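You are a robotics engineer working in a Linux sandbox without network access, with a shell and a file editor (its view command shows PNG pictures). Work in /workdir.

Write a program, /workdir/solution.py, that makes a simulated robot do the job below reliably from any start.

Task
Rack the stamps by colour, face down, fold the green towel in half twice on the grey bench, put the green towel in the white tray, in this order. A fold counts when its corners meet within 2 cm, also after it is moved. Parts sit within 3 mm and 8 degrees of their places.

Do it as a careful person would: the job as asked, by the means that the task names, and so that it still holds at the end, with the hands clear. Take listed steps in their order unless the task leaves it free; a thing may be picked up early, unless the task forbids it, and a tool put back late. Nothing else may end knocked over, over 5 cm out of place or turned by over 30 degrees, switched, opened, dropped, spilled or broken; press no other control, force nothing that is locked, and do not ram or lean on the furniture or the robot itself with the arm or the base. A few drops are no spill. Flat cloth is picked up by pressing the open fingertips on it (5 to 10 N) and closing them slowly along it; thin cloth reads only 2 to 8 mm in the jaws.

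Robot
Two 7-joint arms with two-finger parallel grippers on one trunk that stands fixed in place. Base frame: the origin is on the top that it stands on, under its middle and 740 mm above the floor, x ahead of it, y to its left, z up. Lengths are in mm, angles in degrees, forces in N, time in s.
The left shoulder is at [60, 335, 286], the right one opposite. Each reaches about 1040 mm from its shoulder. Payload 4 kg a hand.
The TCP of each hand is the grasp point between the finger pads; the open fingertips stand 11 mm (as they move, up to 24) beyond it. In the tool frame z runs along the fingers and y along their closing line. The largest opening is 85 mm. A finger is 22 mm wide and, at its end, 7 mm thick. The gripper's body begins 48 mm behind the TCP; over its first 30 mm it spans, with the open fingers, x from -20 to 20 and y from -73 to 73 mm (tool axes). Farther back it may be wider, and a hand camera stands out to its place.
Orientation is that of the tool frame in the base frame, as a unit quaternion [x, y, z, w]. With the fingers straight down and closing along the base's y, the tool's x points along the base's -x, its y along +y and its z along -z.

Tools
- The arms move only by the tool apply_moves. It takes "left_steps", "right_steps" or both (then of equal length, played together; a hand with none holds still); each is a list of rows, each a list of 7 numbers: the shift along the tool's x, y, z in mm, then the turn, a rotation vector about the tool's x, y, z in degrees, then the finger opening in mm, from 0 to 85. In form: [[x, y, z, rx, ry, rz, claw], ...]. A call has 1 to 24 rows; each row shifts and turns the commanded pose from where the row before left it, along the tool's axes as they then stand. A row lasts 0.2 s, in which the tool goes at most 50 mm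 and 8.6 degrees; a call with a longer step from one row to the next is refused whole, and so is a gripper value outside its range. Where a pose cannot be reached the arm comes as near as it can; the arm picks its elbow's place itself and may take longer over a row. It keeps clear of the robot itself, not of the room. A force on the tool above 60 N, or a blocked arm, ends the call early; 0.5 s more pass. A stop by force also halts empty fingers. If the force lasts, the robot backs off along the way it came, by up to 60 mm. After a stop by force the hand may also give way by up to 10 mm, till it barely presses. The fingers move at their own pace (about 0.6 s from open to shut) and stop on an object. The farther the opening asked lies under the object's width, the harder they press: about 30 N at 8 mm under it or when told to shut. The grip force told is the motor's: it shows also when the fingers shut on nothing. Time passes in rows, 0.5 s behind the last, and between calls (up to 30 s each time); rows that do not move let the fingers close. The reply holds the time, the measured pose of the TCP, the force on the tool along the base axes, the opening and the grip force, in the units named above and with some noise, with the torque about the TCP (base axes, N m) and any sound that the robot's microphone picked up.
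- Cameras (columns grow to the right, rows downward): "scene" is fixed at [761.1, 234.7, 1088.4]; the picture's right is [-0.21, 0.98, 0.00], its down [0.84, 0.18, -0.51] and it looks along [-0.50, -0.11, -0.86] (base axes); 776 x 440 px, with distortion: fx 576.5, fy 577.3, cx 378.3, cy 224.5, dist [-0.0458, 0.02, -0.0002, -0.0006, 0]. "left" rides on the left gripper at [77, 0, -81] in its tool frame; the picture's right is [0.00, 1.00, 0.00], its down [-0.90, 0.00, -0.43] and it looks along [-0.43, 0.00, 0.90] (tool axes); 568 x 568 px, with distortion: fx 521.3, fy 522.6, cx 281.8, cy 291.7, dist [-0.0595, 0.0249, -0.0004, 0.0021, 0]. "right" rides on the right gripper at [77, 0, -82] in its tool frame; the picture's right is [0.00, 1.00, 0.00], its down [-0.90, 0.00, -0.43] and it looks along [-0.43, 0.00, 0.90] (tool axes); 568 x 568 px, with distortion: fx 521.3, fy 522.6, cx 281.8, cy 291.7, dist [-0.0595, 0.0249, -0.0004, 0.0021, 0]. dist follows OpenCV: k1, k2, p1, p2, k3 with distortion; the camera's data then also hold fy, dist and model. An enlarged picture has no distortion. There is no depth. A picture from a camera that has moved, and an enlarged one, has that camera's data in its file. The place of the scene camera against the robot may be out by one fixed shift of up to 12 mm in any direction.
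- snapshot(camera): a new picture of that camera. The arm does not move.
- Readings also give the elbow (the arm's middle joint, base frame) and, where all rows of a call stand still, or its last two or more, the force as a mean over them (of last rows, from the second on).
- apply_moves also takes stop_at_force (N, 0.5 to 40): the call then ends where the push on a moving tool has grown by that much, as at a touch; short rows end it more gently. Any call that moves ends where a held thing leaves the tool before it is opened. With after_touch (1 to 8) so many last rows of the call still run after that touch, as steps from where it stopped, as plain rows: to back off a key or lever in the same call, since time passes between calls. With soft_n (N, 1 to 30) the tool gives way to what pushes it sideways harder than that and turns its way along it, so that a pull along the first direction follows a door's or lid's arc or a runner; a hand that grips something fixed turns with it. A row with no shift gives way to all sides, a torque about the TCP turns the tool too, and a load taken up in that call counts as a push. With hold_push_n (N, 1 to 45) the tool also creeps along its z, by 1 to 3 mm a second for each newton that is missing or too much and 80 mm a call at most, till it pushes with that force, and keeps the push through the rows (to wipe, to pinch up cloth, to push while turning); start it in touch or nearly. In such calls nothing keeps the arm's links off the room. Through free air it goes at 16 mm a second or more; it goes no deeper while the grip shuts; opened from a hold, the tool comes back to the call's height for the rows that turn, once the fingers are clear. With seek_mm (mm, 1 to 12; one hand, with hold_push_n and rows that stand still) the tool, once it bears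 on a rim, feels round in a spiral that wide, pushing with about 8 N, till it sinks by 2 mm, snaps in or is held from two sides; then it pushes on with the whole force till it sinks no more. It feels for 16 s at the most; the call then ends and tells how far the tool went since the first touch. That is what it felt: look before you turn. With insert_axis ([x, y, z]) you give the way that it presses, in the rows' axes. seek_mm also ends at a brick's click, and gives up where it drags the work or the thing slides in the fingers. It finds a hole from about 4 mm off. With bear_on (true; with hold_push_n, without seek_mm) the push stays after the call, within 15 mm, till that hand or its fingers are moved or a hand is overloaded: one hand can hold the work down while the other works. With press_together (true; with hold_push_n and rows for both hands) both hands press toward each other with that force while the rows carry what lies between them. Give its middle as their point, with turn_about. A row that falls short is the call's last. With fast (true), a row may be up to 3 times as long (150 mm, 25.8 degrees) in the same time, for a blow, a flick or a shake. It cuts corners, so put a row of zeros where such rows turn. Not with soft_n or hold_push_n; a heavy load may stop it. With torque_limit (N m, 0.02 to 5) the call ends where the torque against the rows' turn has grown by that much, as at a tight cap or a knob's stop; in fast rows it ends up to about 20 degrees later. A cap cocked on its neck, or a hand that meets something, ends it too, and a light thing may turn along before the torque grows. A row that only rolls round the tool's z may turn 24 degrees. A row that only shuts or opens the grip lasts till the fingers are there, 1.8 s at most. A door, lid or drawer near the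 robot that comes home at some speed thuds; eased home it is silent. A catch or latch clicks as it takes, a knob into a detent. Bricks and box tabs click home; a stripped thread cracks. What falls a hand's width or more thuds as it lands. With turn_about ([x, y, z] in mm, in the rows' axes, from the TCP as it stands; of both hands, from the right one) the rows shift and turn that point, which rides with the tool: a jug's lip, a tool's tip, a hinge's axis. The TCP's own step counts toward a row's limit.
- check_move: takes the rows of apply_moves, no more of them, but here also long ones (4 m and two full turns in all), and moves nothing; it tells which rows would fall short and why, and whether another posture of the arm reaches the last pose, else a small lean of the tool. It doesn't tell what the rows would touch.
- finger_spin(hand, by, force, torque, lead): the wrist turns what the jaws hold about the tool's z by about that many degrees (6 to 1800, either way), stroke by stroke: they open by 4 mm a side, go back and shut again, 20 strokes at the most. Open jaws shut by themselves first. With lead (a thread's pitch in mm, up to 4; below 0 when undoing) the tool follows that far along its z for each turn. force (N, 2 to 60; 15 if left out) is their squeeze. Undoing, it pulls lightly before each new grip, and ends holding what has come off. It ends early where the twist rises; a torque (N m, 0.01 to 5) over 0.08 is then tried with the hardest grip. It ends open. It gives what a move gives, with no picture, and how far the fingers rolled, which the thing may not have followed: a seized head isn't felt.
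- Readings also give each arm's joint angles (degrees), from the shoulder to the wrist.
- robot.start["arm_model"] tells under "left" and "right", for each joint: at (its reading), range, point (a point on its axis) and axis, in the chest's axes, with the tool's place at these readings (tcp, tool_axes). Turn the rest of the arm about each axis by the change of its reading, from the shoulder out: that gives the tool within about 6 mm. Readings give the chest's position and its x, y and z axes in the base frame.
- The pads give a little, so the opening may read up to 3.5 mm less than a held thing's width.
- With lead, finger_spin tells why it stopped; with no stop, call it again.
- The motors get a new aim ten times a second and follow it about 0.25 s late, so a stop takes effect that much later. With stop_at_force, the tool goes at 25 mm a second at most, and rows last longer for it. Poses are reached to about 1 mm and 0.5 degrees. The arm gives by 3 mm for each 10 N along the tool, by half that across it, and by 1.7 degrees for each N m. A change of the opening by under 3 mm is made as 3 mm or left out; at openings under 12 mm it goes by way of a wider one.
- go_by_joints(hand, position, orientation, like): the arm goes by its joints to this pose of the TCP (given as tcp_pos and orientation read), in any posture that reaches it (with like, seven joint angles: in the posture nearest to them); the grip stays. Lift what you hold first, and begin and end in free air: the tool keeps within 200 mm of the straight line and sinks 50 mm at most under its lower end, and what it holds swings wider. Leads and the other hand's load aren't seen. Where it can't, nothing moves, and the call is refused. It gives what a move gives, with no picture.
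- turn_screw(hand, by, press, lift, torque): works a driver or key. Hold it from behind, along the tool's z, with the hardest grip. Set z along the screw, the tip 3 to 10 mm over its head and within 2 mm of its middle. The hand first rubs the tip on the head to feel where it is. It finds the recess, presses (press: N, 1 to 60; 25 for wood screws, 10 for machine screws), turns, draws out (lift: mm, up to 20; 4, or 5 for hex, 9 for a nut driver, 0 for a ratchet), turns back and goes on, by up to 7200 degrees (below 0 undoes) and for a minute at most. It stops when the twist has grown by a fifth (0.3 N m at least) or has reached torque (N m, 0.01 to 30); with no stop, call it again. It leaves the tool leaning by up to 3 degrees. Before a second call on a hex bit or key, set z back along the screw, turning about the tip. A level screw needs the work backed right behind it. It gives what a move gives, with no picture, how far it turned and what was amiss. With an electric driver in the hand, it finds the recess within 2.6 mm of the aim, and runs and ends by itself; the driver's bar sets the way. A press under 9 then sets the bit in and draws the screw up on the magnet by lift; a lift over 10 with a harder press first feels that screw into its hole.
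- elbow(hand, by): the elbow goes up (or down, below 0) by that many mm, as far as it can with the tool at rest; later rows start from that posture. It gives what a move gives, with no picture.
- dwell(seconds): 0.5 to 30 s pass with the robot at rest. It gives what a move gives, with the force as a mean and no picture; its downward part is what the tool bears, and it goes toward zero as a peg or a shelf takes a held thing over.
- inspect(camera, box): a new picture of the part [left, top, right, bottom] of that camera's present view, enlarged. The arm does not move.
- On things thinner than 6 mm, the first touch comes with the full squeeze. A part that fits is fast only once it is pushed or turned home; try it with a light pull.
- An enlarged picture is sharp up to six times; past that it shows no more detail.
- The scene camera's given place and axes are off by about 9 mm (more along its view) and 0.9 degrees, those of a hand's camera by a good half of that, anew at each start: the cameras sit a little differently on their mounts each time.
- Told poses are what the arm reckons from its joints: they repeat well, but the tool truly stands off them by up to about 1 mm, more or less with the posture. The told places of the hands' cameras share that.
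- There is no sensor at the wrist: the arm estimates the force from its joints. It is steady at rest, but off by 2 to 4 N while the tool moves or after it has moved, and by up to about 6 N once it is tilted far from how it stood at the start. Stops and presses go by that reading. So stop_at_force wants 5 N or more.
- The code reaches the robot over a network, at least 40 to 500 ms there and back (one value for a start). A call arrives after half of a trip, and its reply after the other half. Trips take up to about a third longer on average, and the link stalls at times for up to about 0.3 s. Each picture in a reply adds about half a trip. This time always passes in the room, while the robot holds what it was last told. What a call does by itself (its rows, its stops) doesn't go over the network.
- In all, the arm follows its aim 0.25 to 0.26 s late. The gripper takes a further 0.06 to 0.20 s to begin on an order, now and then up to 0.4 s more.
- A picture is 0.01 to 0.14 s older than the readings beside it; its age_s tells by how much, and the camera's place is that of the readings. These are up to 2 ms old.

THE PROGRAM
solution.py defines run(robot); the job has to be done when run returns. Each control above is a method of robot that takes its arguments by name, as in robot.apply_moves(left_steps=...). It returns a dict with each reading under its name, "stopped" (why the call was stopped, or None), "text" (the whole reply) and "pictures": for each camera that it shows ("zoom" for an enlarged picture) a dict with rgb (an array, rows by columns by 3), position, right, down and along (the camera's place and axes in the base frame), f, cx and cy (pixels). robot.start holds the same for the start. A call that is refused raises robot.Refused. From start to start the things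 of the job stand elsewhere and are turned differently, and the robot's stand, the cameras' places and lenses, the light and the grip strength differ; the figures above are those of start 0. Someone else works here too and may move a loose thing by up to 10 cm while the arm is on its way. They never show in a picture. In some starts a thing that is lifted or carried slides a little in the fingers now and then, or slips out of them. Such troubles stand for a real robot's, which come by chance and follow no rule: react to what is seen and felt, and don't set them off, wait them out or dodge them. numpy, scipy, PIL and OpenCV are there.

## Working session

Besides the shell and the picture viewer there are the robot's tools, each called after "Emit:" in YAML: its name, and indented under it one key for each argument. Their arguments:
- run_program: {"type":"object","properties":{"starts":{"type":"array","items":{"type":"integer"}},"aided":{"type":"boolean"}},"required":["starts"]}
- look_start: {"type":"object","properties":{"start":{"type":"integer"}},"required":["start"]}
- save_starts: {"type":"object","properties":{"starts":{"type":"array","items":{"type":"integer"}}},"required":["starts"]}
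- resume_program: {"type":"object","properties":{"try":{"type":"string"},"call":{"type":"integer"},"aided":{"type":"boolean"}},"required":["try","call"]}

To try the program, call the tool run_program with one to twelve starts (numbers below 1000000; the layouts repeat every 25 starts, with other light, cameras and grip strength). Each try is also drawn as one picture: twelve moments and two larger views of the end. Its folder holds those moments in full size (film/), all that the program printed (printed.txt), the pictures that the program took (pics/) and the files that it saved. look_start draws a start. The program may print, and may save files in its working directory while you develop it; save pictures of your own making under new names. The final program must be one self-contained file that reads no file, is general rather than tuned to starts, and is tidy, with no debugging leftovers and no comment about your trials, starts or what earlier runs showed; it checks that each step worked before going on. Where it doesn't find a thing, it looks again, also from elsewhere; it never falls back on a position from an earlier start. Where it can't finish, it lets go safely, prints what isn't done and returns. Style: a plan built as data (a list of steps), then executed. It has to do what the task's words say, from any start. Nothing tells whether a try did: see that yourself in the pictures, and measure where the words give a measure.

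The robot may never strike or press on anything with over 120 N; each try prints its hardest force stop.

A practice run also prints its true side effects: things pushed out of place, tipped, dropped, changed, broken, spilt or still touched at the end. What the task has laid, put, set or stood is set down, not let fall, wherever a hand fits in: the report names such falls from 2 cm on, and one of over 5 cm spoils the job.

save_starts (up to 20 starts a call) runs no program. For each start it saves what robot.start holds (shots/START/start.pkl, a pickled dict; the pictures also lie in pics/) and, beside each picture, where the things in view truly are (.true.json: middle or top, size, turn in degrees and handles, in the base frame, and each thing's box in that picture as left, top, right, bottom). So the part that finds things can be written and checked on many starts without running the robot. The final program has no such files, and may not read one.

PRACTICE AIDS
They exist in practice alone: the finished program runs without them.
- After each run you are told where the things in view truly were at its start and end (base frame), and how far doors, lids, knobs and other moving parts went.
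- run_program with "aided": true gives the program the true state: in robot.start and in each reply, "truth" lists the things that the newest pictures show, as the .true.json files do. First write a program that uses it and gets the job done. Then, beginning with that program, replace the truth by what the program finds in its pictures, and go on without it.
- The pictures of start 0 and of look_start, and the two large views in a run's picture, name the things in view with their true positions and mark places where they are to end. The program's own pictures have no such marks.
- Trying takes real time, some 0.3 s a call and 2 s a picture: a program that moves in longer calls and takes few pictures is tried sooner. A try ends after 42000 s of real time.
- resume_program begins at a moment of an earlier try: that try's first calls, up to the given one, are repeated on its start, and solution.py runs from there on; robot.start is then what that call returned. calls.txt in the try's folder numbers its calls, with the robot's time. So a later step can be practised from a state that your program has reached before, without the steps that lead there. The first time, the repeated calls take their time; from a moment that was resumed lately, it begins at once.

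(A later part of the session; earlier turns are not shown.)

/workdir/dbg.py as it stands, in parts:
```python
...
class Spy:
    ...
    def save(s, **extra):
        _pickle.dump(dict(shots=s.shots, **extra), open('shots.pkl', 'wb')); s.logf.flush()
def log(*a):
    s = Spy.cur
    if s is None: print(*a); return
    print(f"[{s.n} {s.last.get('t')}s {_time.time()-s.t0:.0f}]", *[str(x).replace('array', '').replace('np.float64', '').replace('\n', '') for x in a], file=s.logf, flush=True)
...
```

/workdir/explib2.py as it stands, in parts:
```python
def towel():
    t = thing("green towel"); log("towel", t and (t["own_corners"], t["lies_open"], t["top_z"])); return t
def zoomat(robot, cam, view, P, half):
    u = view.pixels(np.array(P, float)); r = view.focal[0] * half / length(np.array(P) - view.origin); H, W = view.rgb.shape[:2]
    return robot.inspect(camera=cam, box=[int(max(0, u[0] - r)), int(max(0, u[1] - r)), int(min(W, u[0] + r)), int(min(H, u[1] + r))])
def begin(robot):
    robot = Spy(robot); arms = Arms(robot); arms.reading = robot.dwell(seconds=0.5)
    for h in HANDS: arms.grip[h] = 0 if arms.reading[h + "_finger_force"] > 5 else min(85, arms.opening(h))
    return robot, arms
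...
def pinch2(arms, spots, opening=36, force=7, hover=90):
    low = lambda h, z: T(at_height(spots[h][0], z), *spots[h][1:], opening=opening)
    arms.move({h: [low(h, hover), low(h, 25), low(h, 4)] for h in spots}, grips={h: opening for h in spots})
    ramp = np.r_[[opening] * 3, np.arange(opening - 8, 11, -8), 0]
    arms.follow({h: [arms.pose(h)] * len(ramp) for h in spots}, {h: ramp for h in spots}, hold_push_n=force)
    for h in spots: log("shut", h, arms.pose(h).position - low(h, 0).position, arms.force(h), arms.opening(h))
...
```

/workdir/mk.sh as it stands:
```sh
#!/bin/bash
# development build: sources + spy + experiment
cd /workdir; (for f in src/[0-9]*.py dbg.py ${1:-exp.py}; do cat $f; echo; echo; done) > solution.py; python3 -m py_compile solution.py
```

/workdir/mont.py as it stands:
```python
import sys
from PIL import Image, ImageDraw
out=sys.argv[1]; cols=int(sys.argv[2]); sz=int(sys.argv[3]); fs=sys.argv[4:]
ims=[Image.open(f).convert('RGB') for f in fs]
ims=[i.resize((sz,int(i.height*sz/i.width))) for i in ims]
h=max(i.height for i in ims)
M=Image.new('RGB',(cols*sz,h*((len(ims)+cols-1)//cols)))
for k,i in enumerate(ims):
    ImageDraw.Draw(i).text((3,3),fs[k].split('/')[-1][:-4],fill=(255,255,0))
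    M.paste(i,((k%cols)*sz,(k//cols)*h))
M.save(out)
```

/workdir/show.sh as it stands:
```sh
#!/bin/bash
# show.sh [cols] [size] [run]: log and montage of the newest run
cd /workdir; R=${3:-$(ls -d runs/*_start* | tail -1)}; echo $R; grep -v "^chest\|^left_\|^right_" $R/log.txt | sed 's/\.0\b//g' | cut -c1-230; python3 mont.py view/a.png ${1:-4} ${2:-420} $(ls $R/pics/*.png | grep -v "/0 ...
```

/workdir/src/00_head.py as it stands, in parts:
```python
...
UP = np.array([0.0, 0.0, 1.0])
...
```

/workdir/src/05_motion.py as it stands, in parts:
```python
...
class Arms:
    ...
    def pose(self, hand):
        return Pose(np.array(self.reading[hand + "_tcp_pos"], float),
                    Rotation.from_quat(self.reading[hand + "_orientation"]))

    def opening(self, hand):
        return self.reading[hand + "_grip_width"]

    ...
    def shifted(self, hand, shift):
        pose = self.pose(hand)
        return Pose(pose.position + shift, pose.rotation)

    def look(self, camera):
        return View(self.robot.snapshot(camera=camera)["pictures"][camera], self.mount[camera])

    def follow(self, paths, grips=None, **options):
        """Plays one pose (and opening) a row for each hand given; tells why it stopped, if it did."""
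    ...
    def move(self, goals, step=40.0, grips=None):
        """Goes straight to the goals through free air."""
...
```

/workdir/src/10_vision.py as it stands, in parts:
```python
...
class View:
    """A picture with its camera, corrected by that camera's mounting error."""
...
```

```bash
cd /workdir && cat src/30_stamps.py dbg.py load.py exp.py explib2.py exp2.py
```

```text
# ---------------------------------------------------------------- racking the stamps

STAMP_OPENING, STAMP_RELEASE = 36.0, 29.0
GRIP_DEPTH = 20.0
CARRY_HEIGHT = 80.0
OPEN_SPOT = (260.0, -180.0)


def fixed_posts(hand):
    """The pole and the other arm, as upright cylinders (x, y, radius, height)."""
    x, y = SHOULDER[hand][:2]
    return [(0, 0, 62, 170), (0, 0, 25, 1500), (x, -y, 48, 230), (x, -y, 64, 760)]


def clearance(pose, opening, posts, floor=lambda points: 0.0):
    """The least gap between the hand and the wall, the floor under it and upright cylinders."""
    posts, gaps = np.array(posts, float), []
    for spheres, spare in zip(hand_spheres(opening), (0, 4)):
        points = pose.position + pose.rotation.apply(spheres[:, :3])
        beside = length(points[:, None, :2] - posts[:, :2]) - posts[:, 2]
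        above = points[:, None, 2] - posts[:, 3]
        apart = np.where((beside > 0) & (above > 0), np.hypot(beside, above), np.maximum(beside, above))
        apart = np.minimum(apart.min(1), points[:, 1] - BENCH_LOW[1])
        gaps.append((apart - spheres[:, 3]).min() - spare)
    return min(gaps)


def grip_on_top(top, yaw, pitch):
    """The pose in which the fingers reach GRIP_DEPTH down the sides of an upright stamp."""
    rotation = attitude(yaw, pitch)
    lean = np.radians(abs(pitch))
    pad = np.asarray(top, float) + UP * (11 * (np.cos(lean) + np.sin(lean)) - GRIP_DEPTH)
    return Pose(pad - rotation.apply(UP * (tip_reach(2 * STAMP_RADIUS) - 11)), rotation)


class StampWork:
    """Puts each stamp into the hole of its colour. The left arm reaches all of them clear of the wall."""

    def __init__(self, arms):
        self.arms, self.hand = arms, "left"
        self.holes = np.zeros((0, 3))
        self.shades = np.zeros((0, 3))
        self.loose = {}
        self.racked = set()

    def name(self, stamp):
        return colour_name(self.shades[stamp]) + " stamp"

    def travel(self, goal, opening, step=40):
        """Goes to a pose over the stamps; next to the wall or a post, the hand turns out in the open."""
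        arms, hand = self.arms, self.hand
        start, turn = arms.pose(hand), arms.turn_to(hand, goal)
        gaps = [clearance(between(start, goal, turn, part), opening, fixed_posts(hand)) for part in np.linspace(0, 1, 20)]
        way = [goal]
        if min(gaps) < min(25, gaps[0] - 1, gaps[-1] - 1):
            middle = at_height(OPEN_SPOT, max(start.position[2], goal.position[2]) + 10)
            way = [Pose(middle, start.rotation), Pose(middle, goal.rotation), goal]
        for pose in way:
            arms.move({hand: pose}, step, {hand: opening})

    def view_from(self, pose, opening=WIDE):
        self.travel(pose, opening)
        return self.arms.look(self.hand)

    def overview(self, distance=330):
        """Pictures from above of the stretch of bench beside the wall."""
        for x, y in ((220, -100), (220, -265), (340, -290), (340, -110), (340, 70), (220, 70)):
            yield self.view_from(looking_at([x, y, STAMP_HEIGHT], distance, 90))

    def find_rack(self):
        """Finds the holes and their colours, and from views of them the camera's mounting error."""
        for view in itertools.chain(self.overview(), self.overview(260)):
            rings = find_rings(view)
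            if len(rings) >= 3:
                break
        else:
            raise Trouble("the rack is not to be seen")
        for distance in (330, 270):
            view = self.view_from(looking_at((rings.min(0) + rings.max(0)) / 2, distance, 90, 20))
            rings = find_rings(view)
            if len(rings) < 3:
                raise Trouble("the rack is not to be seen from above")
        views = [view] + [self.view_from(looking_at(rings.mean(0), 215, yaw, pitch))
                          for yaw, pitch in ((30, 10), (90, 0), (150, 10), (220, -5))]
        for _ in range(2):
            sightings = [(number, length(rings - ring).argmin(), view.pixels(ring))
                         for number, view in enumerate(views) for ring in find_rings(view)
                         if length(rings - ring).min() < 20]
            mount, rings = calibrate(views, sightings, rings, free=True)
        if np.abs(rings[:, 2] - RACK_HEIGHT).max() > 3:
            raise Trouble("the views of the rack do not agree")
        self.arms.mount[self.hand], self.holes = mount, rings
        self.shades = np.median([[tint(np.median(view.sample(circle_points(ring, [RING_MIDDLE]))[:, 0], 0), grey)
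                                  for ring in rings] for view, grey in zip(views, map(bench_grey, views))], 0)
        log("mount", mount, "holes", rings.mean(0), [self.name(i) for i in range(len(rings))])

    def top_height(self):
        return STAMP_HEIGHT + self.holes[:, 2].mean() - RACK_HEIGHT

    def sight(self, view, grid=None):
        """The stamps that a picture shows upright on the bench, as (centre, tint)."""
        grey = bench_grey(view)
        return [(centre, tint(colour, grey))
                for centre, colour in find_stamp_tops(view, grid or seen_grid(view, self.top_height(), 0.5))
                if length(self.holes[:, :2] - centre[:2]).min() > 20]

    def survey(self, distance=330):
        """Finds the loose stamps and pairs them with the empty holes by colour."""
        groups = []
        for view in self.overview(distance):
            for centre, shade in self.sight(view):
                group = next((group for group in groups if length(group[0][:3] - centre) < 5), None)
                if group is None:
                    groups.append(group := [])
                group.append(np.r_[centre, shade])
        found = np.array([np.median(group, 0) for group in groups]).reshape(-1, 6)
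        wanted = [stamp for stamp in range(len(self.holes)) if stamp not in self.racked]
        unlike = np.minimum(length(found[:, None, 3:] - self.shades[wanted]), 0.6)
        self.loose = {wanted[j]: found[i, :3] for i, j in zip(*optimize.linear_sum_assignment(unlike ** 2))
                      if unlike[i, j] < 0.6}
        log("survey", [len(g) for g in groups], {self.name(k): v[:2] for k, v in self.loose.items()})

    def posts(self, without):
        others = [(*top[:2], STAMP_RADIUS, STAMP_HEIGHT) for stamp, top in self.loose.items() if stamp != without]
        racked = [(*self.holes[stamp][:2], STAMP_RADIUS, STAMP_HEIGHT + 8) for stamp in self.racked]
        return fixed_posts(self.hand) + others + racked

    def merit(self, pose, opening, posts):
        """How roomy and easy a pose and the way straight up from it are."""
        raised = Pose(pose.position + CARRY_HEIGHT * UP, pose.rotation)
        gap = min(clearance(pose, opening, posts), clearance(raised, opening, posts))
        return min(gap, 10) + min(gap, 3) * 4 + min(min(ease(self.hand, pose), ease(self.hand, raised)), 10)

    def choose_grip(self, stamp):
        """The pitch of the hand, and its yaw at the stamp and at the hole, that leave it most room."""
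        posts, choices = self.posts(stamp), []
        seat = at_height(self.holes[stamp], STAMP_HEIGHT)
        for pitch in (0, 10, -10, 20, -20, 30, -30):
            def best(top, opening):
                return max((self.merit(grip_on_top(top, yaw, pitch), opening, posts) - abs(yaw - 135) / 200, yaw)
                           for yaw in range(-30, 270, 15))
            (take, take_yaw), (put, put_yaw) = best(self.loose[stamp], STAMP_OPENING), best(seat, STAMP_RELEASE)
            choices.append((take + put - abs(pitch) / 10, pitch, take_yaw, put_yaw))
        log("grip", max(choices))
        return max(choices)[1:]

    def near(self, view, top, reach):
        """The centre of the stamp's back that a picture shows within reach of a place."""
        tops = find_stamp_tops(view, Grid(top[:2] - reach - 10, top[:2] + reach + 10, top[2], 0.4))
        return min((centre for centre, _ in tops), key=lambda centre: length(centre - top), default=None)

    def take(self, stamp):
        """Picks a stamp up; gives the yaw for the hole, and the stamp's back in the tool frame."""
        arms, hand = self.arms, self.hand
        pitch, yaw, put_yaw = self.choose_grip(stamp)
        view = self.view_from(grip_on_top(self.loose[stamp] + CARRY_HEIGHT * UP, yaw, pitch), STAMP_OPENING + 14)
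        top = self.near(view, self.loose[stamp], 5)
        if top is None:
            raise Trouble("gone")
        log("seen", top - self.loose[stamp])
        arms.move({hand: grip_on_top(top + (GRIP_DEPTH + 6) * UP, yaw, pitch)}, 20, {hand: STAMP_OPENING})
        if arms.push({hand: grip_on_top(top, yaw, pitch)}, 5, stop_at_force=8):
            raise Trouble("the fingers met something beside the " + self.name(stamp))
        arms.set_grip({hand: 0}, 3)
        gripped = arms.pose(hand)
        log("gripped", arms.opening(hand), arms.force(hand), gripped.rotation.inv().apply(top - gripped.position), angles_of(gripped.rotation))
        arms.move({hand: arms.shifted(hand, CARRY_HEIGHT * UP)}, 20)
        upright = Rotation.from_euler("z", put_yaw - yaw, degrees=True) * gripped.rotation
        return upright, gripped.rotation.inv().apply(top - gripped.position)

    def rack(self, stamp):
        arms, hand = self.arms, self.hand
        log("==", self.name(stamp))
        upright, back = self.take(stamp)

        def over_hole(height):
            return Pose(self.holes[stamp] + (STAMP_HEIGHT + height) * UP - upright.apply(back), upright)

        self.travel(over_hole(CARRY_HEIGHT - RACK_HEIGHT), 0, 25)
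        arms.move({hand: over_hole(15)}, 15)
        view, pose = arms.look(hand), arms.pose(hand)
        top = self.near(view, pose.position + pose.rotation.apply(back), 4)
        log("in hand", None if top is None else pose.rotation.inv().apply(top - pose.position) - back)
        t = thing(self.name(stamp).split()[0] + " clay")
        log("true", t and (np.array(t["centre"]) + 25 * UP - pose.position - pose.rotation.apply(back), t["tilt"]), arms.opening(hand))
        arms.push({hand: over_hole(3)}, 4, stop_at_force=7)
        arms.settle(hand, over_hole(3))
        log("over", arms.pose(hand).position - over_hole(0).position, angles_of(arms.pose(hand).rotation), arms.force(hand))
        stop = arms.push({hand: over_hole(-RACK_HEIGHT)}, 2.5, stop_at_force=7)
        log("down", arms.pose(hand).position - over_hole(0).position, arms.force(hand), stop)
        if arms.pose(hand).position[2] > over_hole(-15).position[2]:
            arms.follow({hand: [arms.pose(hand)] * 2}, hold_push_n=10, seek_mm=3, insert_axis=upright.inv().apply(-UP).tolist())
            log("seek", arms.pose(hand).position - over_hole(0).position, arms.force(hand), arms.reading["text"][:300])
        arms.set_grip({hand: STAMP_RELEASE})
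        arms.move({hand: over_hole(CARRY_HEIGHT - RACK_HEIGHT)}, 20)
        del self.loose[stamp]
        self.racked.add(stamp)
# ---- development only
import pickle as _pickle, time as _time
np.set_printoptions(precision=2, suppress=True, linewidth=220)
class Spy:
    cur = None
    def __init__(s, robot):
        s._r = robot; s.start = robot.start; s.Refused = robot.Refused; s.n = 0; s.shots = []; s.last = robot.start; s.truth = robot.start.get('truth'); Spy.cur = s; s.tag = ''; s.t0 = _time.time()
        s.logf = open('log.txt', 'w')
    def __getattr__(s, name):
        f = getattr(s._r, name)
        def call(**kw):
            r = f(**kw); s.n += 1
            if 'left_tcp_pos' in r: s.last = r
            if r.get('stopped'): log('  [stop]', r['stopped'][:110])
            for k in r:
                if 'sound' in k or 'hear' in k: log('  [sound]', k, r[k])
            for c, p in (r.get('pictures') or {}).items():
                s.truth = r.get('truth')
                s.shots.append(dict(n=s.n, cam=kw.get('camera', c), kind=c, tag=s.tag, pic=p, truth=r.get('truth'), last={k: v for k, v in s.last.items() if k not in ('pictures', 'text', 'truth')}))
            return r
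        return call
    def save(s, **extra):
        _pickle.dump(dict(shots=s.shots, **extra), open('shots.pkl', 'wb')); s.logf.flush()
def log(*a):
    s = Spy.cur
    if s is None: print(*a); return
    print(f"[{s.n} {s.last.get('t')}s {_time.time()-s.t0:.0f}]", *[str(x).replace('array', '').replace('np.float64', '').replace('\n', '') for x in a], file=s.logf, flush=True)
def thing(name):
    return next((t for t in (Spy.cur.truth or []) if t['name'].startswith(name)), None)
import glob,pickle,sys,time,json
for f in sorted(glob.glob('/workdir/src/[0-9]*.py')): exec(compile(open(f).read(),f,'exec'))
np.set_printoptions(precision=2,suppress=True,linewidth=200)
exec(open('/workdir/dbg.py').read())
def run(robot):
    robot = Spy(robot); arms = Arms(robot)
    try:
        arms.swing("right", Pose(np.array([610., -180, 615]), attitude(-75, 0, 50)))
        log(arms.reading['right_joint angles'], arms.reading['right_elbow'])
        arms.swing("left", looking_at([300, 0, 50], 330, 90))
        w = StampWork(arms); w.find_rack(); w.survey()
        for s in sorted(w.loose, key=lambda s: length(w.loose[s] - w.holes.mean(0))):
            for attempt in range(2):
                try:
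                    if s in w.loose: w.rack(s)
                    break
                except Trouble as e:
                    log("TROUBLE", e); arms.look("left")
                    arms.push({"left": arms.shifted("left", 50 * UP)}); w.survey()
        w.view_from(looking_at(w.holes.mean(0), 270, 90, 20))
    finally:
        robot.save(mount=arms.mount)
def towel():
    t = thing("green towel"); log("towel", t and (t["own_corners"], t["lies_open"], t["top_z"])); return t
def zoomat(robot, cam, view, P, half):
    u = view.pixels(np.array(P, float)); r = view.focal[0] * half / length(np.array(P) - view.origin); H, W = view.rgb.shape[:2]
    return robot.inspect(camera=cam, box=[int(max(0, u[0] - r)), int(max(0, u[1] - r)), int(min(W, u[0] + r)), int(min(H, u[1] + r))])
def begin(robot):
    robot = Spy(robot); arms = Arms(robot); arms.reading = robot.dwell(seconds=0.5)
    for h in HANDS: arms.grip[h] = 0 if arms.reading[h + "_finger_force"] > 5 else min(85, arms.opening(h))
    return robot, arms
def pinch(arms, h, P, yaw, opening=40, pitch=0, force=7):
    R = attitude(yaw, pitch); tip = tip_reach(opening)
    low = lambda z: Pose(at_height(P, z + 11 * abs(np.sin(np.radians(pitch)))) - R.apply(UP * tip), R)
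    arms.move({h: low(110)}, grips={h: opening}); arms.move({h: low(8)}, 20)
    arms.follow({h: [arms.pose(h)] * 6}, hold_push_n=force); log("press", arms.pose(h).position - low(0).position, arms.force(h))
    arms.follow({h: [arms.pose(h)] * 10}, {h: np.r_[np.linspace(opening, 0, 9)[1:], 0, 0]}, hold_push_n=force); log("shut", arms.pose(h).position - low(0).position, arms.force(h), arms.opening(h))
def T(p, yaw, pitch=0, roll=0, opening=0):
    R = attitude(yaw, pitch, roll)
    return Pose(np.array(p, float) + UP * 11 * abs(np.sin(np.radians(pitch))) - R.apply(UP * tip_reach(opening)), R)
def pinch2(arms, spots, opening=36, force=7, hover=90):
    low = lambda h, z: T(at_height(spots[h][0], z), *spots[h][1:], opening=opening)
    arms.move({h: [low(h, hover), low(h, 25), low(h, 4)] for h in spots}, grips={h: opening for h in spots})
    ramp = np.r_[[opening] * 3, np.arange(opening - 8, 11, -8), 0]
    arms.follow({h: [arms.pose(h)] * len(ramp) for h in spots}, {h: ramp for h in spots}, hold_push_n=force)
    for h in spots: log("shut", h, arms.pose(h).position - low(h, 0).position, arms.force(h), arms.opening(h))
def overhead(arms, at=(280, 70)):
    arms.move({"left": T((380, 430, 250), 180), "right": looking_at([*at, 0], 430, -90, 20)}, grips={"left": 85, "right": 85}); v = arms.look("right"); return v, towel()
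def run(robot):
    robot, arms = begin(robot)
    try:
        sc = View(robot.snapshot(camera="scene")["pictures"]["scene"]); t = towel(); log(t["corners"])
        C = np.array(t["corners"]); C[:, 2] = 0
        pick = lambda sx, sy: C[np.argmax(sx * C[:, 0] + sy * C[:, 1])]
        a, b, a2, b2 = pick(-1, -1), pick(1, -1), pick(-1, 1), pick(1, 1)
        e = unit(b - a); n = np.cross(UP, e); th = heading(e)
        arms.move({"right": T(a + 200 * UP, th)}); arms.move({"left": T(b + [40, 0, 200], th + 180, -10)})
        pinch2(arms, {"left": (b - 22 * e + 14 * n, th + 180, -10), "right": (a + 16 * e + 14 * n, th)}, 44); arms.look("left"); arms.look("right")
        def both(pts): return {"left": [T(b + (b2 - b) * s - 22 * e + z * UP, th + 180, -10) for s, z in pts], "right": [T(a + (a2 - a) * s + 16 * e + z * UP, th) for s, z in pts]}
        arms.move(both([(0.12, 50), (0.3, 100), (0.5, 115)]), 15); zoomat(robot, "scene", sc, [330, 90, 50], 200); towel(); log(arms.opening("left"), arms.opening("right"))
        arms.move(both([(0.7, 100), (0.86, 55), (0.92, 12)]), 15); arms.look("left"); towel()
        arms.set_grip({h: 44 for h in HANDS})
        arms.move({h: arms.shifted(h, 100 * UP) for h in HANDS}, 25)
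        v, t = overhead(arms); zoomat(robot, "right", v, [330, 160, 0], 130); zoomat(robot, "scene", sc, [330, 160, 0], 130); log(t["corners"])
        C = np.array(t["corners"]); C[:, 2] = 0
        a, b = pick(-1, 1), pick(1, 1); e = unit(b - a); n = np.cross(e, UP); th = heading(e)
        arms.move({"right": T((330, -150, 300), -90)})
        pinch2(arms, {"left": (a + 0.6 * (b - a) + 18 * n, th + 180)}, 52); arms.look("left"); towel()
        p = a + 0.6 * (b - a)
        arms.move({"left": [T(p + [0, 0, 60], 180), T(p + [0, 60, 180], 180)]}, 15); zoomat(robot, "scene", sc, p + [0, 60, 100], 200); towel(); log(arms.opening("left"))
        arms.move({"left": [T((300, 430, 180), 180), T((300, 440, 135), 180), T((290, 570, 16), 180)]}, 15); towel()
        arms.set_grip({"left": 44}); arms.move({"left": arms.shifted("left", 100 * UP)}, 25)
        arms.move({"left": looking_at([260, 510, 0], 350, 180, 0)}, grips={"left": 85}); arms.look("left"); towel()
    except Trouble as e:
        log("TROUBLE", e)
    finally:
        robot.save(mount=arms.mount)
```

```bash
cd /workdir && ./show.sh 4 420 && ls runs/013_start13 runs/013_start13/film && tail -25 runs/013_start13/calls.txt | cut -c1-200
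```

```text
runs/013_start13
[2 428.2s 1] towel ([[426, -44, 10], [404, 234, 7], [410, 235, 2], [416, -50, 12]], 0.47, 35)
[2 428.2s 1] [[233, 226, 1], [256, -71, 15], [426, -44, 10], [410, 235, 2]]
[6 442.7s 33] shut left [ 0.77 -2.16  6.21] [-1.7  3.3  9.4] 7.6
[6 442.7s 33] shut right [1.39 3.36 4.3 ] [0.9 0.6 8.7] 14.4
[10 446.5s 52] towel ([[422, 99, 137], [414, 213, 6], [417, 221, 2], [302, 29, 11]], 0.29, 139)
[10 446.5s 52] 2.8 14.4
[12 450.1s 68] towel ([[415, 218, 37], [407, 221, 3], [415, 221, 1], [295, 82, 20]], 0.22, 39)
[16 457.3s 82] towel ([[404, 251, 2], [408, 221, 2], [416, 221, 1], [296, 81, 20]], 0.26, 31)
[18 457.3s 83] [[245, 237, 31], [241, 86, 4], [423, 92, 2], [404, 251, 2]]
[21 467.4s 109] shut left [0.22 0.63 8.3 ] [-1.4  1.7  5.8] 2.8
[22 467.4s 110] towel ([[392, 275, 16], [405, 244, 2], [415, 243, 1], [302, 96, 18]], 0.24, 36)
[24 470.7s 123] towel ([[394, 356, 194], [410, 251, 4], [419, 244, 1], [284, 248, 45]], 0.2, 207)
[24 470.7s 123] 2.4
[26 477.1s 149] towel ([[394, 356, 194], [410, 251, 4], [419, 244, 1], [284, 248, 45]], 0.2, 207)
[30 481.2s 156] towel ([[358, 604, 16], [381, 398, 1], [386, 345, 1], [251, 430, 27]], 0.36, 41)
runs/013_start13:
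calls.txt
film
film.png
log.txt
pics
printed.txt
shots.pkl
solution.py

runs/013_start13/film:
00_375s.png
01_396s.png
02_396s.png
03_419s.png
04_419s.png
05_428s.png
06_428s.png
07_452s.png
08_452s.png
09_476s.png
10_476s.png
11_481s.png
266 442.7 s apply_moves
267 442.9 s snapshot
268 443.0 s snapshot
269 446.5 s apply_moves
270 446.6 s inspect
271 450.1 s apply_moves
272 450.2 s snapshot
273 451.9 s apply_moves
274 453.7 s apply_moves
275 457.3 s apply_moves
276 457.4 s snapshot
277 457.6 s inspect
278 457.7 s inspect
279 459.7 s apply_moves
280 462.3 s apply_moves
281 467.4 s apply_moves
282 467.4 s snapshot
283 470.7 s apply_moves
284 470.8 s inspect
285 476.3 s apply_moves
286 477.1 s apply_moves
287 478.3 s apply_moves
288 479.9 s apply_moves
289 481.2 s apply_moves
290 481.3 s snapshot
```

```bash
cd /workdir && python3 -c "
import json,glob
for s in range(25):
    fs=sorted(glob.glob(f'shots/{s}/**/*scene*.true.json',recursive=True))
    d=json.load(open(fs[0]))
    L=d if isinstance(d,list) else d.get('things',d)
    for t in L:
        if 'towel' in t['name']:
            print(s,{k:v for k,v in t.items() if k not in('box',)} if s==0 else (t.get('size'),t.get('own_corners'),t.get('lies_open')))
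"
```

```text
0 {'name': 'green towel', 'centre': [178.0, 152.0, 19.0], 'corners': [[37.0, 133.0, 14.0], [115.0, 54.0, 1.0], [271.0, 147.0, 32.0], [254.0, 259.0, 2.0]], 'top_z': 55.0, 'own_corners': [[239.0, 262.0, 1.0], [172.0, 189.0, 1.0], [37.0, 133.0, 14.0], [115.0, 54.0, 1.0]], 'lies_open': 0.22}
0 {'name': 'towel tray', 'top': [250.0, 510.0, 4.0], 'size': [216.0, 266.0], 'yaw': 90.0}
1 (None, [[335.0, 195.0, 1.0], [240.0, 190.0, 1.0], [84.0, 241.0, 1.0], [115.0, 91.0, 1.0]], 0.25)
1 ([216.0, 266.0], None, None)
2 (None, [[221.0, 278.0, 1.0], [135.0, 227.0, 1.0], [-5.0, 208.0, 1.0], [129.0, 86.0, 1.0]], 0.26)
2 ([216.0, 266.0], None, None)
3 (None, [[207.0, 275.0, 1.0], [110.0, 201.0, 2.0], [-6.0, 146.0, 15.0], [120.0, 37.0, 1.0]], 0.25)
3 ([216.0, 266.0], None, None)
4 (None, [[279.0, 290.0, 1.0], [212.0, 219.0, 1.0], [74.0, 160.0, 1.0], [266.0, 92.0, 1.0]], 0.24)
4 ([216.0, 266.0], None, None)
5 (None, [[296.0, 192.0, 1.0], [171.0, 183.0, 1.0], [41.0, 182.0, 1.0], [108.0, 52.0, 1.0]], 0.23)
5 ([216.0, 266.0], None, None)
6 (None, [[273.0, 261.0, 1.0], [187.0, 207.0, 1.0], [37.0, 146.0, 1.0], [216.0, 10.0, 1.0]], 0.31)
6 ([216.0, 266.0], None, None)
7 (None, [[330.0, 208.0, 1.0], [239.0, 188.0, 1.0], [93.0, 228.0, 1.0], [229.0, 60.0, 1.0]], 0.25)
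7 ([216.0, 266.0], None, None)
8 (None, [[229.0, 218.0, 1.0], [136.0, 203.0, 1.0], [-22.0, 244.0, 1.0], [31.0, 55.0, 1.0]], 0.28)
8 ([216.0, 266.0], None, None)
9 (None, [[277.0, 230.0, 1.0], [161.0, 210.0, 2.0], [15.0, 207.0, 1.0], [135.0, 27.0, 1.0]], 0.35)
9 ([216.0, 266.0], None, None)
10 (None, [[242.0, 264.0, 1.0], [156.0, 212.0, 1.0], [1.0, 138.0, 1.0], [200.0, 54.0, 1.0]], 0.28)
10 ([216.0, 266.0], None, None)
11 (None, [[227.0, 203.0, 1.0], [135.0, 174.0, 1.0], [-5.0, 187.0, 1.0], [126.0, 10.0, 1.0]], 0.28)
11 ([216.0, 266.0], None, None)
12 (None, [[298.0, 252.0, 1.0], [200.0, 219.0, 1.0], [59.0, 237.0, 1.0], [157.0, 43.0, 1.0]], 0.28)
12 ([216.0, 266.0], None, None)
13 (None, [[291.0, 185.0, 1.0], [193.0, 156.0, 1.0], [12.0, 123.0, 1.0], [120.0, 16.0, 1.0]], 0.27)
13 ([216.0, 266.0], None, None)
14 (None, [[277.0, 265.0, 1.0], [185.0, 202.0, 1.0], [48.0, 164.0, 1.0], [248.0, 22.0, 1.0]], 0.31)
14 ([216.0, 266.0], None, None)
15 (None, [[286.0, 245.0, 6.0], [169.0, 243.0, 1.0], [57.0, 271.0, 5.0], [109.0, 70.0, 1.0]], 0.26)
15 ([216.0, 266.0], None, None)
16 (None, [[259.0, 277.0, 1.0], [177.0, 217.0, 1.0], [30.0, 185.0, 12.0], [186.0, 86.0, 1.0]], 0.25)
16 ([216.0, 266.0], None, None)
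17 (None, [[318.0, 251.0, 1.0], [208.0, 225.0, 1.0], [61.0, 228.0, 9.0], [128.0, 68.0, 1.0]], 0.28)
17 ([216.0, 266.0], None, None)
18 (None, [[250.0, 249.0, 1.0], [161.0, 201.0, 1.0], [11.0, 178.0, 1.0], [166.0, 1.0, 1.0]], 0.3)
18 ([216.0, 266.0], None, None)
19 (None, [[293.0, 256.0, 1.0], [191.0, 213.0, 1.0], [45.0, 202.0, 7.0], [142.0, 63.0, 1.0]], 0.24)
19 ([216.0, 266.0], None, None)
20 (None, [[283.0, 218.0, 1.0], [162.0, 209.0, 1.0], [57.0, 199.0, 1.0], [165.0, -4.0, 1.0]], 0.3)
20 ([216.0, 266.0], None, None)
21 (None, [[318.0, 224.0, 1.0], [219.0, 210.0, 1.0], [53.0, 237.0, 1.0], [157.0, 105.0, 31.0]], 0.23)
21 ([216.0, 266.0], None, None)
22 (None, [[220.0, 310.0, 2.0], [157.0, 240.0, 1.0], [21.0, 177.0, 1.0], [184.0, 107.0, 1.0]], 0.25)
22 ([216.0, 266.0], None, None)
23 (None, [[227.0, 241.0, 1.0], [111.0, 231.0, 2.0], [23.0, 242.0, 10.0], [91.0, 47.0, 1.0]], 0.26)
23 ([216.0, 266.0], None, None)
24 (None, [[289.0, 213.0, 3.0], [189.0, 203.0, 1.0], [59.0, 254.0, 13.0], [126.0, 107.0, 1.0]], 0.24)
24 ([216.0, 266.0], None, None)
```

View /workdir/view/a.png

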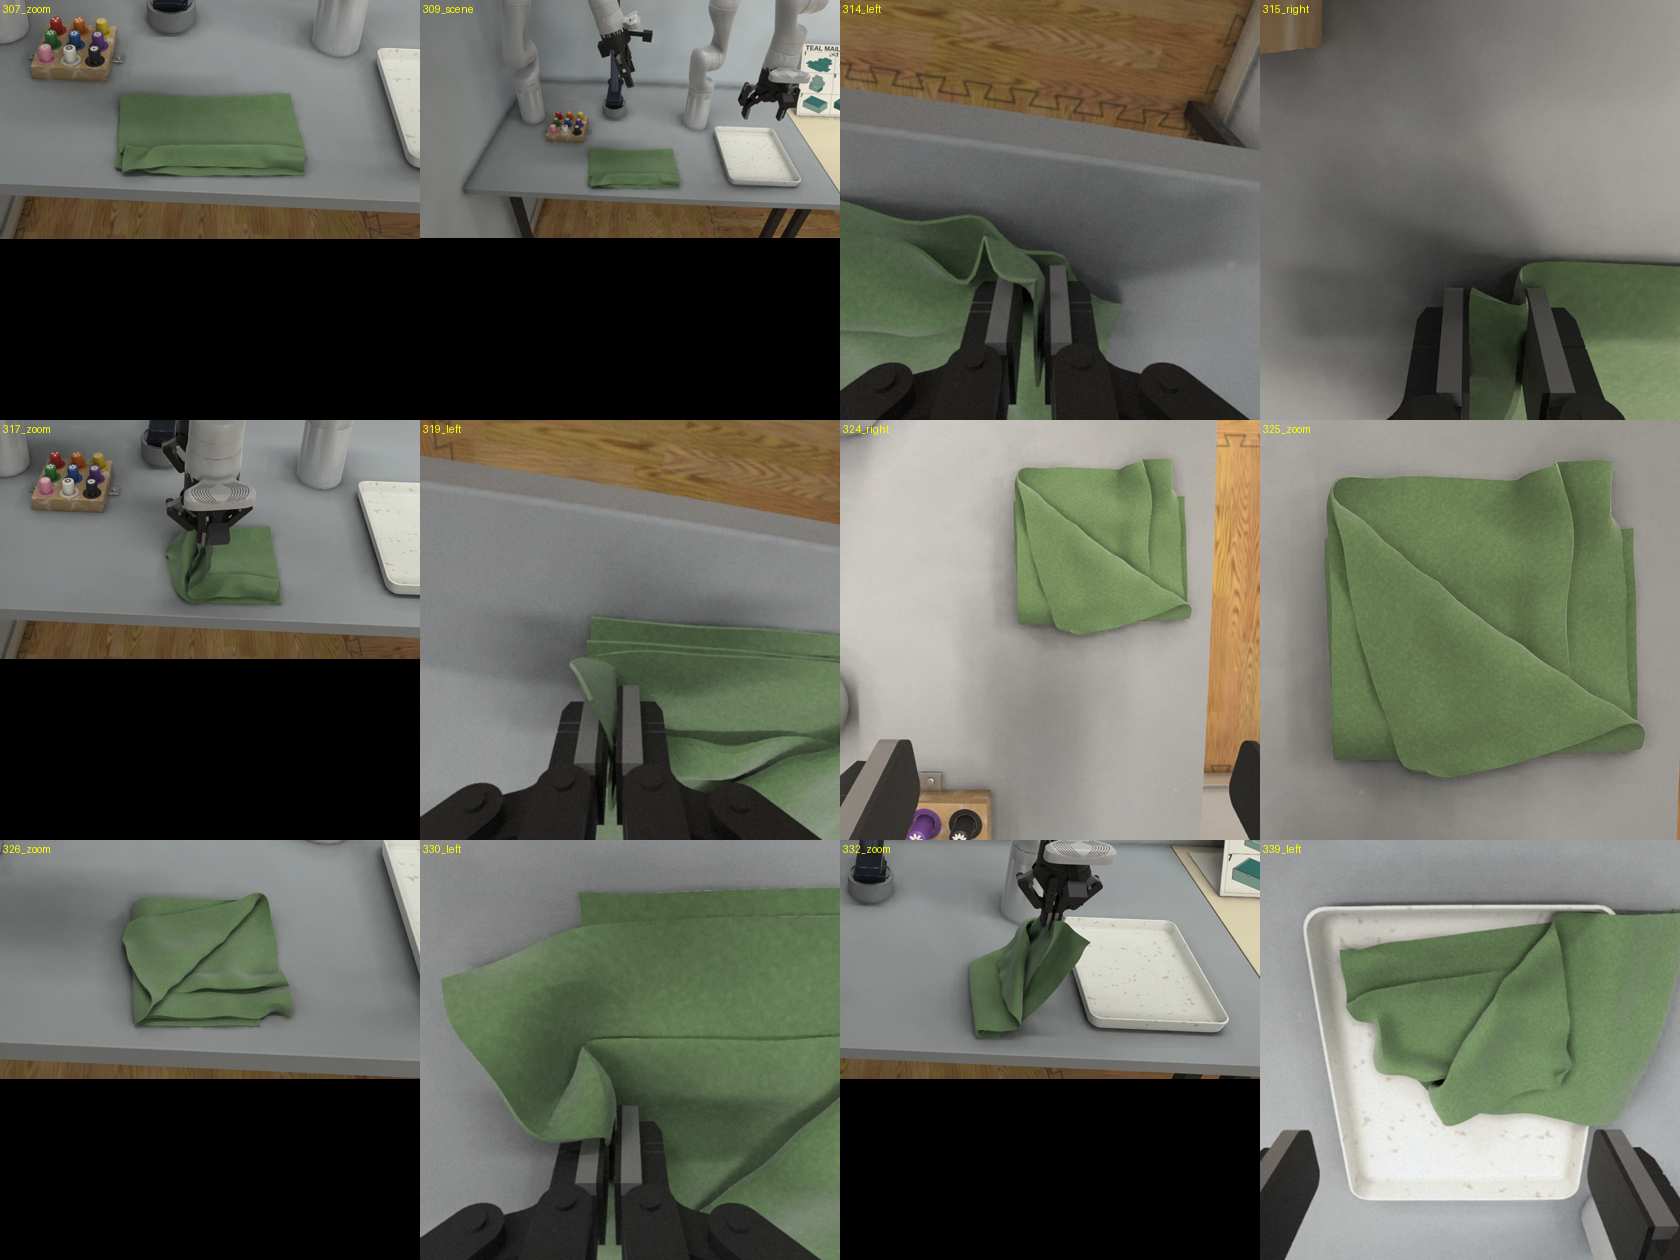

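```bash
cd /workdir && nproc && free -g | head -2 && cat > exp2.py <<'EOF'
def run(robot):
    robot, arms = begin(robot)
    try:
        sc = View(robot.snapshot(camera="scene")["pictures"]["scene"]); t = towel(); log(t["corners"])
        for (P, yaw, op, f) in (((310, 150, 0), -90, 60, 10), ((310, 20, 0), -90, 60, 20)):
            log("==", P, op, f)
            pinch2(arms, {"right": (np.array(P, float), yaw)}, op, f, hover=60); arms.look("right")
            low = arms.pose("right")
            arms.move({"right": arms.shifted("right", 70 * UP)}, 15); log(arms.opening("right")); arms.look("right"); zoomat(robot, "scene", sc, [330, 90, 50], 200); towel()
            arms.move({"right": low}, 15)
            ramp = np.r_[np.arange(14, op + 1, 8), op]
            arms.follow({"right": [arms.pose("right")] * len(ramp)}, {"right": ramp}, hold_push_n=6)
            arms.move({"right": arms.shifted("right", 70 * UP)}, 25); zoomat(robot, "scene", sc, [330, 90, 50], 200); towel()
    except Trouble as e:
        log("TROUBLE", e)
    finally:
        robot.save(mount=arms.mount)
EOF
./mk.sh "explib2.py exp2.py"
```

```text
2
               total        used        free      shared  buff/cache   available
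Mem:               3           0           3           0           0           3
```

Emit:
resume_program:
  try: "012_start13"
  call: 260
  aided: true

```text
start 13: the program ran to its end; ended at 437 s after 6 calls; force stops 0; side effects: clay towel is still touched; picture: runs/014_start13/film.png
truly, at the start (base frame, mm): red clay stamp middle [337.0, -38.0, 25.0], turned -29.0 degrees; orange clay stamp middle [75.0, -256.0, 25.0], turned -54.0 degrees; yellow clay stamp middle [268.0, -307.0, 25.0], turned 21.0 degrees; green clay stamp middle [229.0, -112.0, 25.0], turned -45.0 degrees; blue clay stamp middle [226.0, -226.0, 25.0], turned 64.0 degrees; purple clay stamp middle [323.0, -157.0, 25.0], turned 66.0 degrees; pink clay stamp middle [367.0, -250.0, 25.0], turned 57.0 degrees; white clay stamp middle [240.0, -163.0, 25.0], turned 125.0 degrees; black clay stamp middle [240.0, 18.0, 25.0], turned -5.0 degrees; green towel middle [179.0, 123.0, 20.0], its own corners [[291.0, 185.0, 1.0], [193.0, 156.0, 1.0], [12.0, 123.0, 1.0], [120.0, 16.0, 1.0]], 27% lying open; grey bench top [100.0, 150.0, 0.0], turned 90.0 degrees; towel tray top [250.0, 510.0, 4.0], turned 90.0 degrees
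truly, at the end (base frame, mm): red clay stamp middle [97.0, -214.0, 33.0], turned 16.0 degrees; orange clay stamp middle [96.0, -170.0, 33.0], turned 79.0 degrees; yellow clay stamp middle [96.0, -127.0, 33.0], turned 20.0 degrees; green clay stamp middle [140.0, -214.0, 33.0], turned 59.0 degrees; blue clay stamp middle [139.0, -170.0, 33.0], turned 78.0 degrees; purple clay stamp middle [140.0, -127.0, 33.0], turned 51.0 degrees; pink clay stamp middle [184.0, -214.0, 33.0], turned 12.0 degrees; white clay stamp middle [184.0, -170.0, 33.0], turned 125.0 degrees; black clay stamp middle [183.0, -125.0, 33.0], turned 85.0 degrees; green towel middle [324.0, 99.0, 27.0], its own corners [[422.0, -9.0, 5.0], [329.0, 232.0, 3.0], [336.0, 234.0, 1.0], [413.0, -21.0, 11.0]], 29% lying open; grey bench top [100.0, 150.0, 0.0], turned 90.0 degrees; towel tray top [250.0, 510.0, 4.0], turned 90.0 degrees; white tray middle [250.0, 510.0, 15.0], turned 90.0 degrees
```

```bash
cd /workdir && ./show.sh 3 560
```

```text
runs/014_start13
[2 428.2s 2] towel ([[426, -44, 10], [404, 234, 7], [410, 235, 2], [416, -50, 12]], 0.47, 35)
[2 428.2s 2] [[233, 226, 1], [256, -71, 15], [426, -44, 10], [410, 235, 2]]
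[2 428.2s 2] == (310, 150, 0) 60 10
[4 435.4s 22] shut right [3.4 2.5 8. ] [ 3.8 -0.6  9.7] 6.8
[6 437.1s 31] [310.7 150.5  89.1] [75.3, 45.1, 22.8, 83.9, -19.6, 55, 42.6] 
[6 437.1s 31] TROUBLE the right hand did not get to [313. 152.  96.]
```

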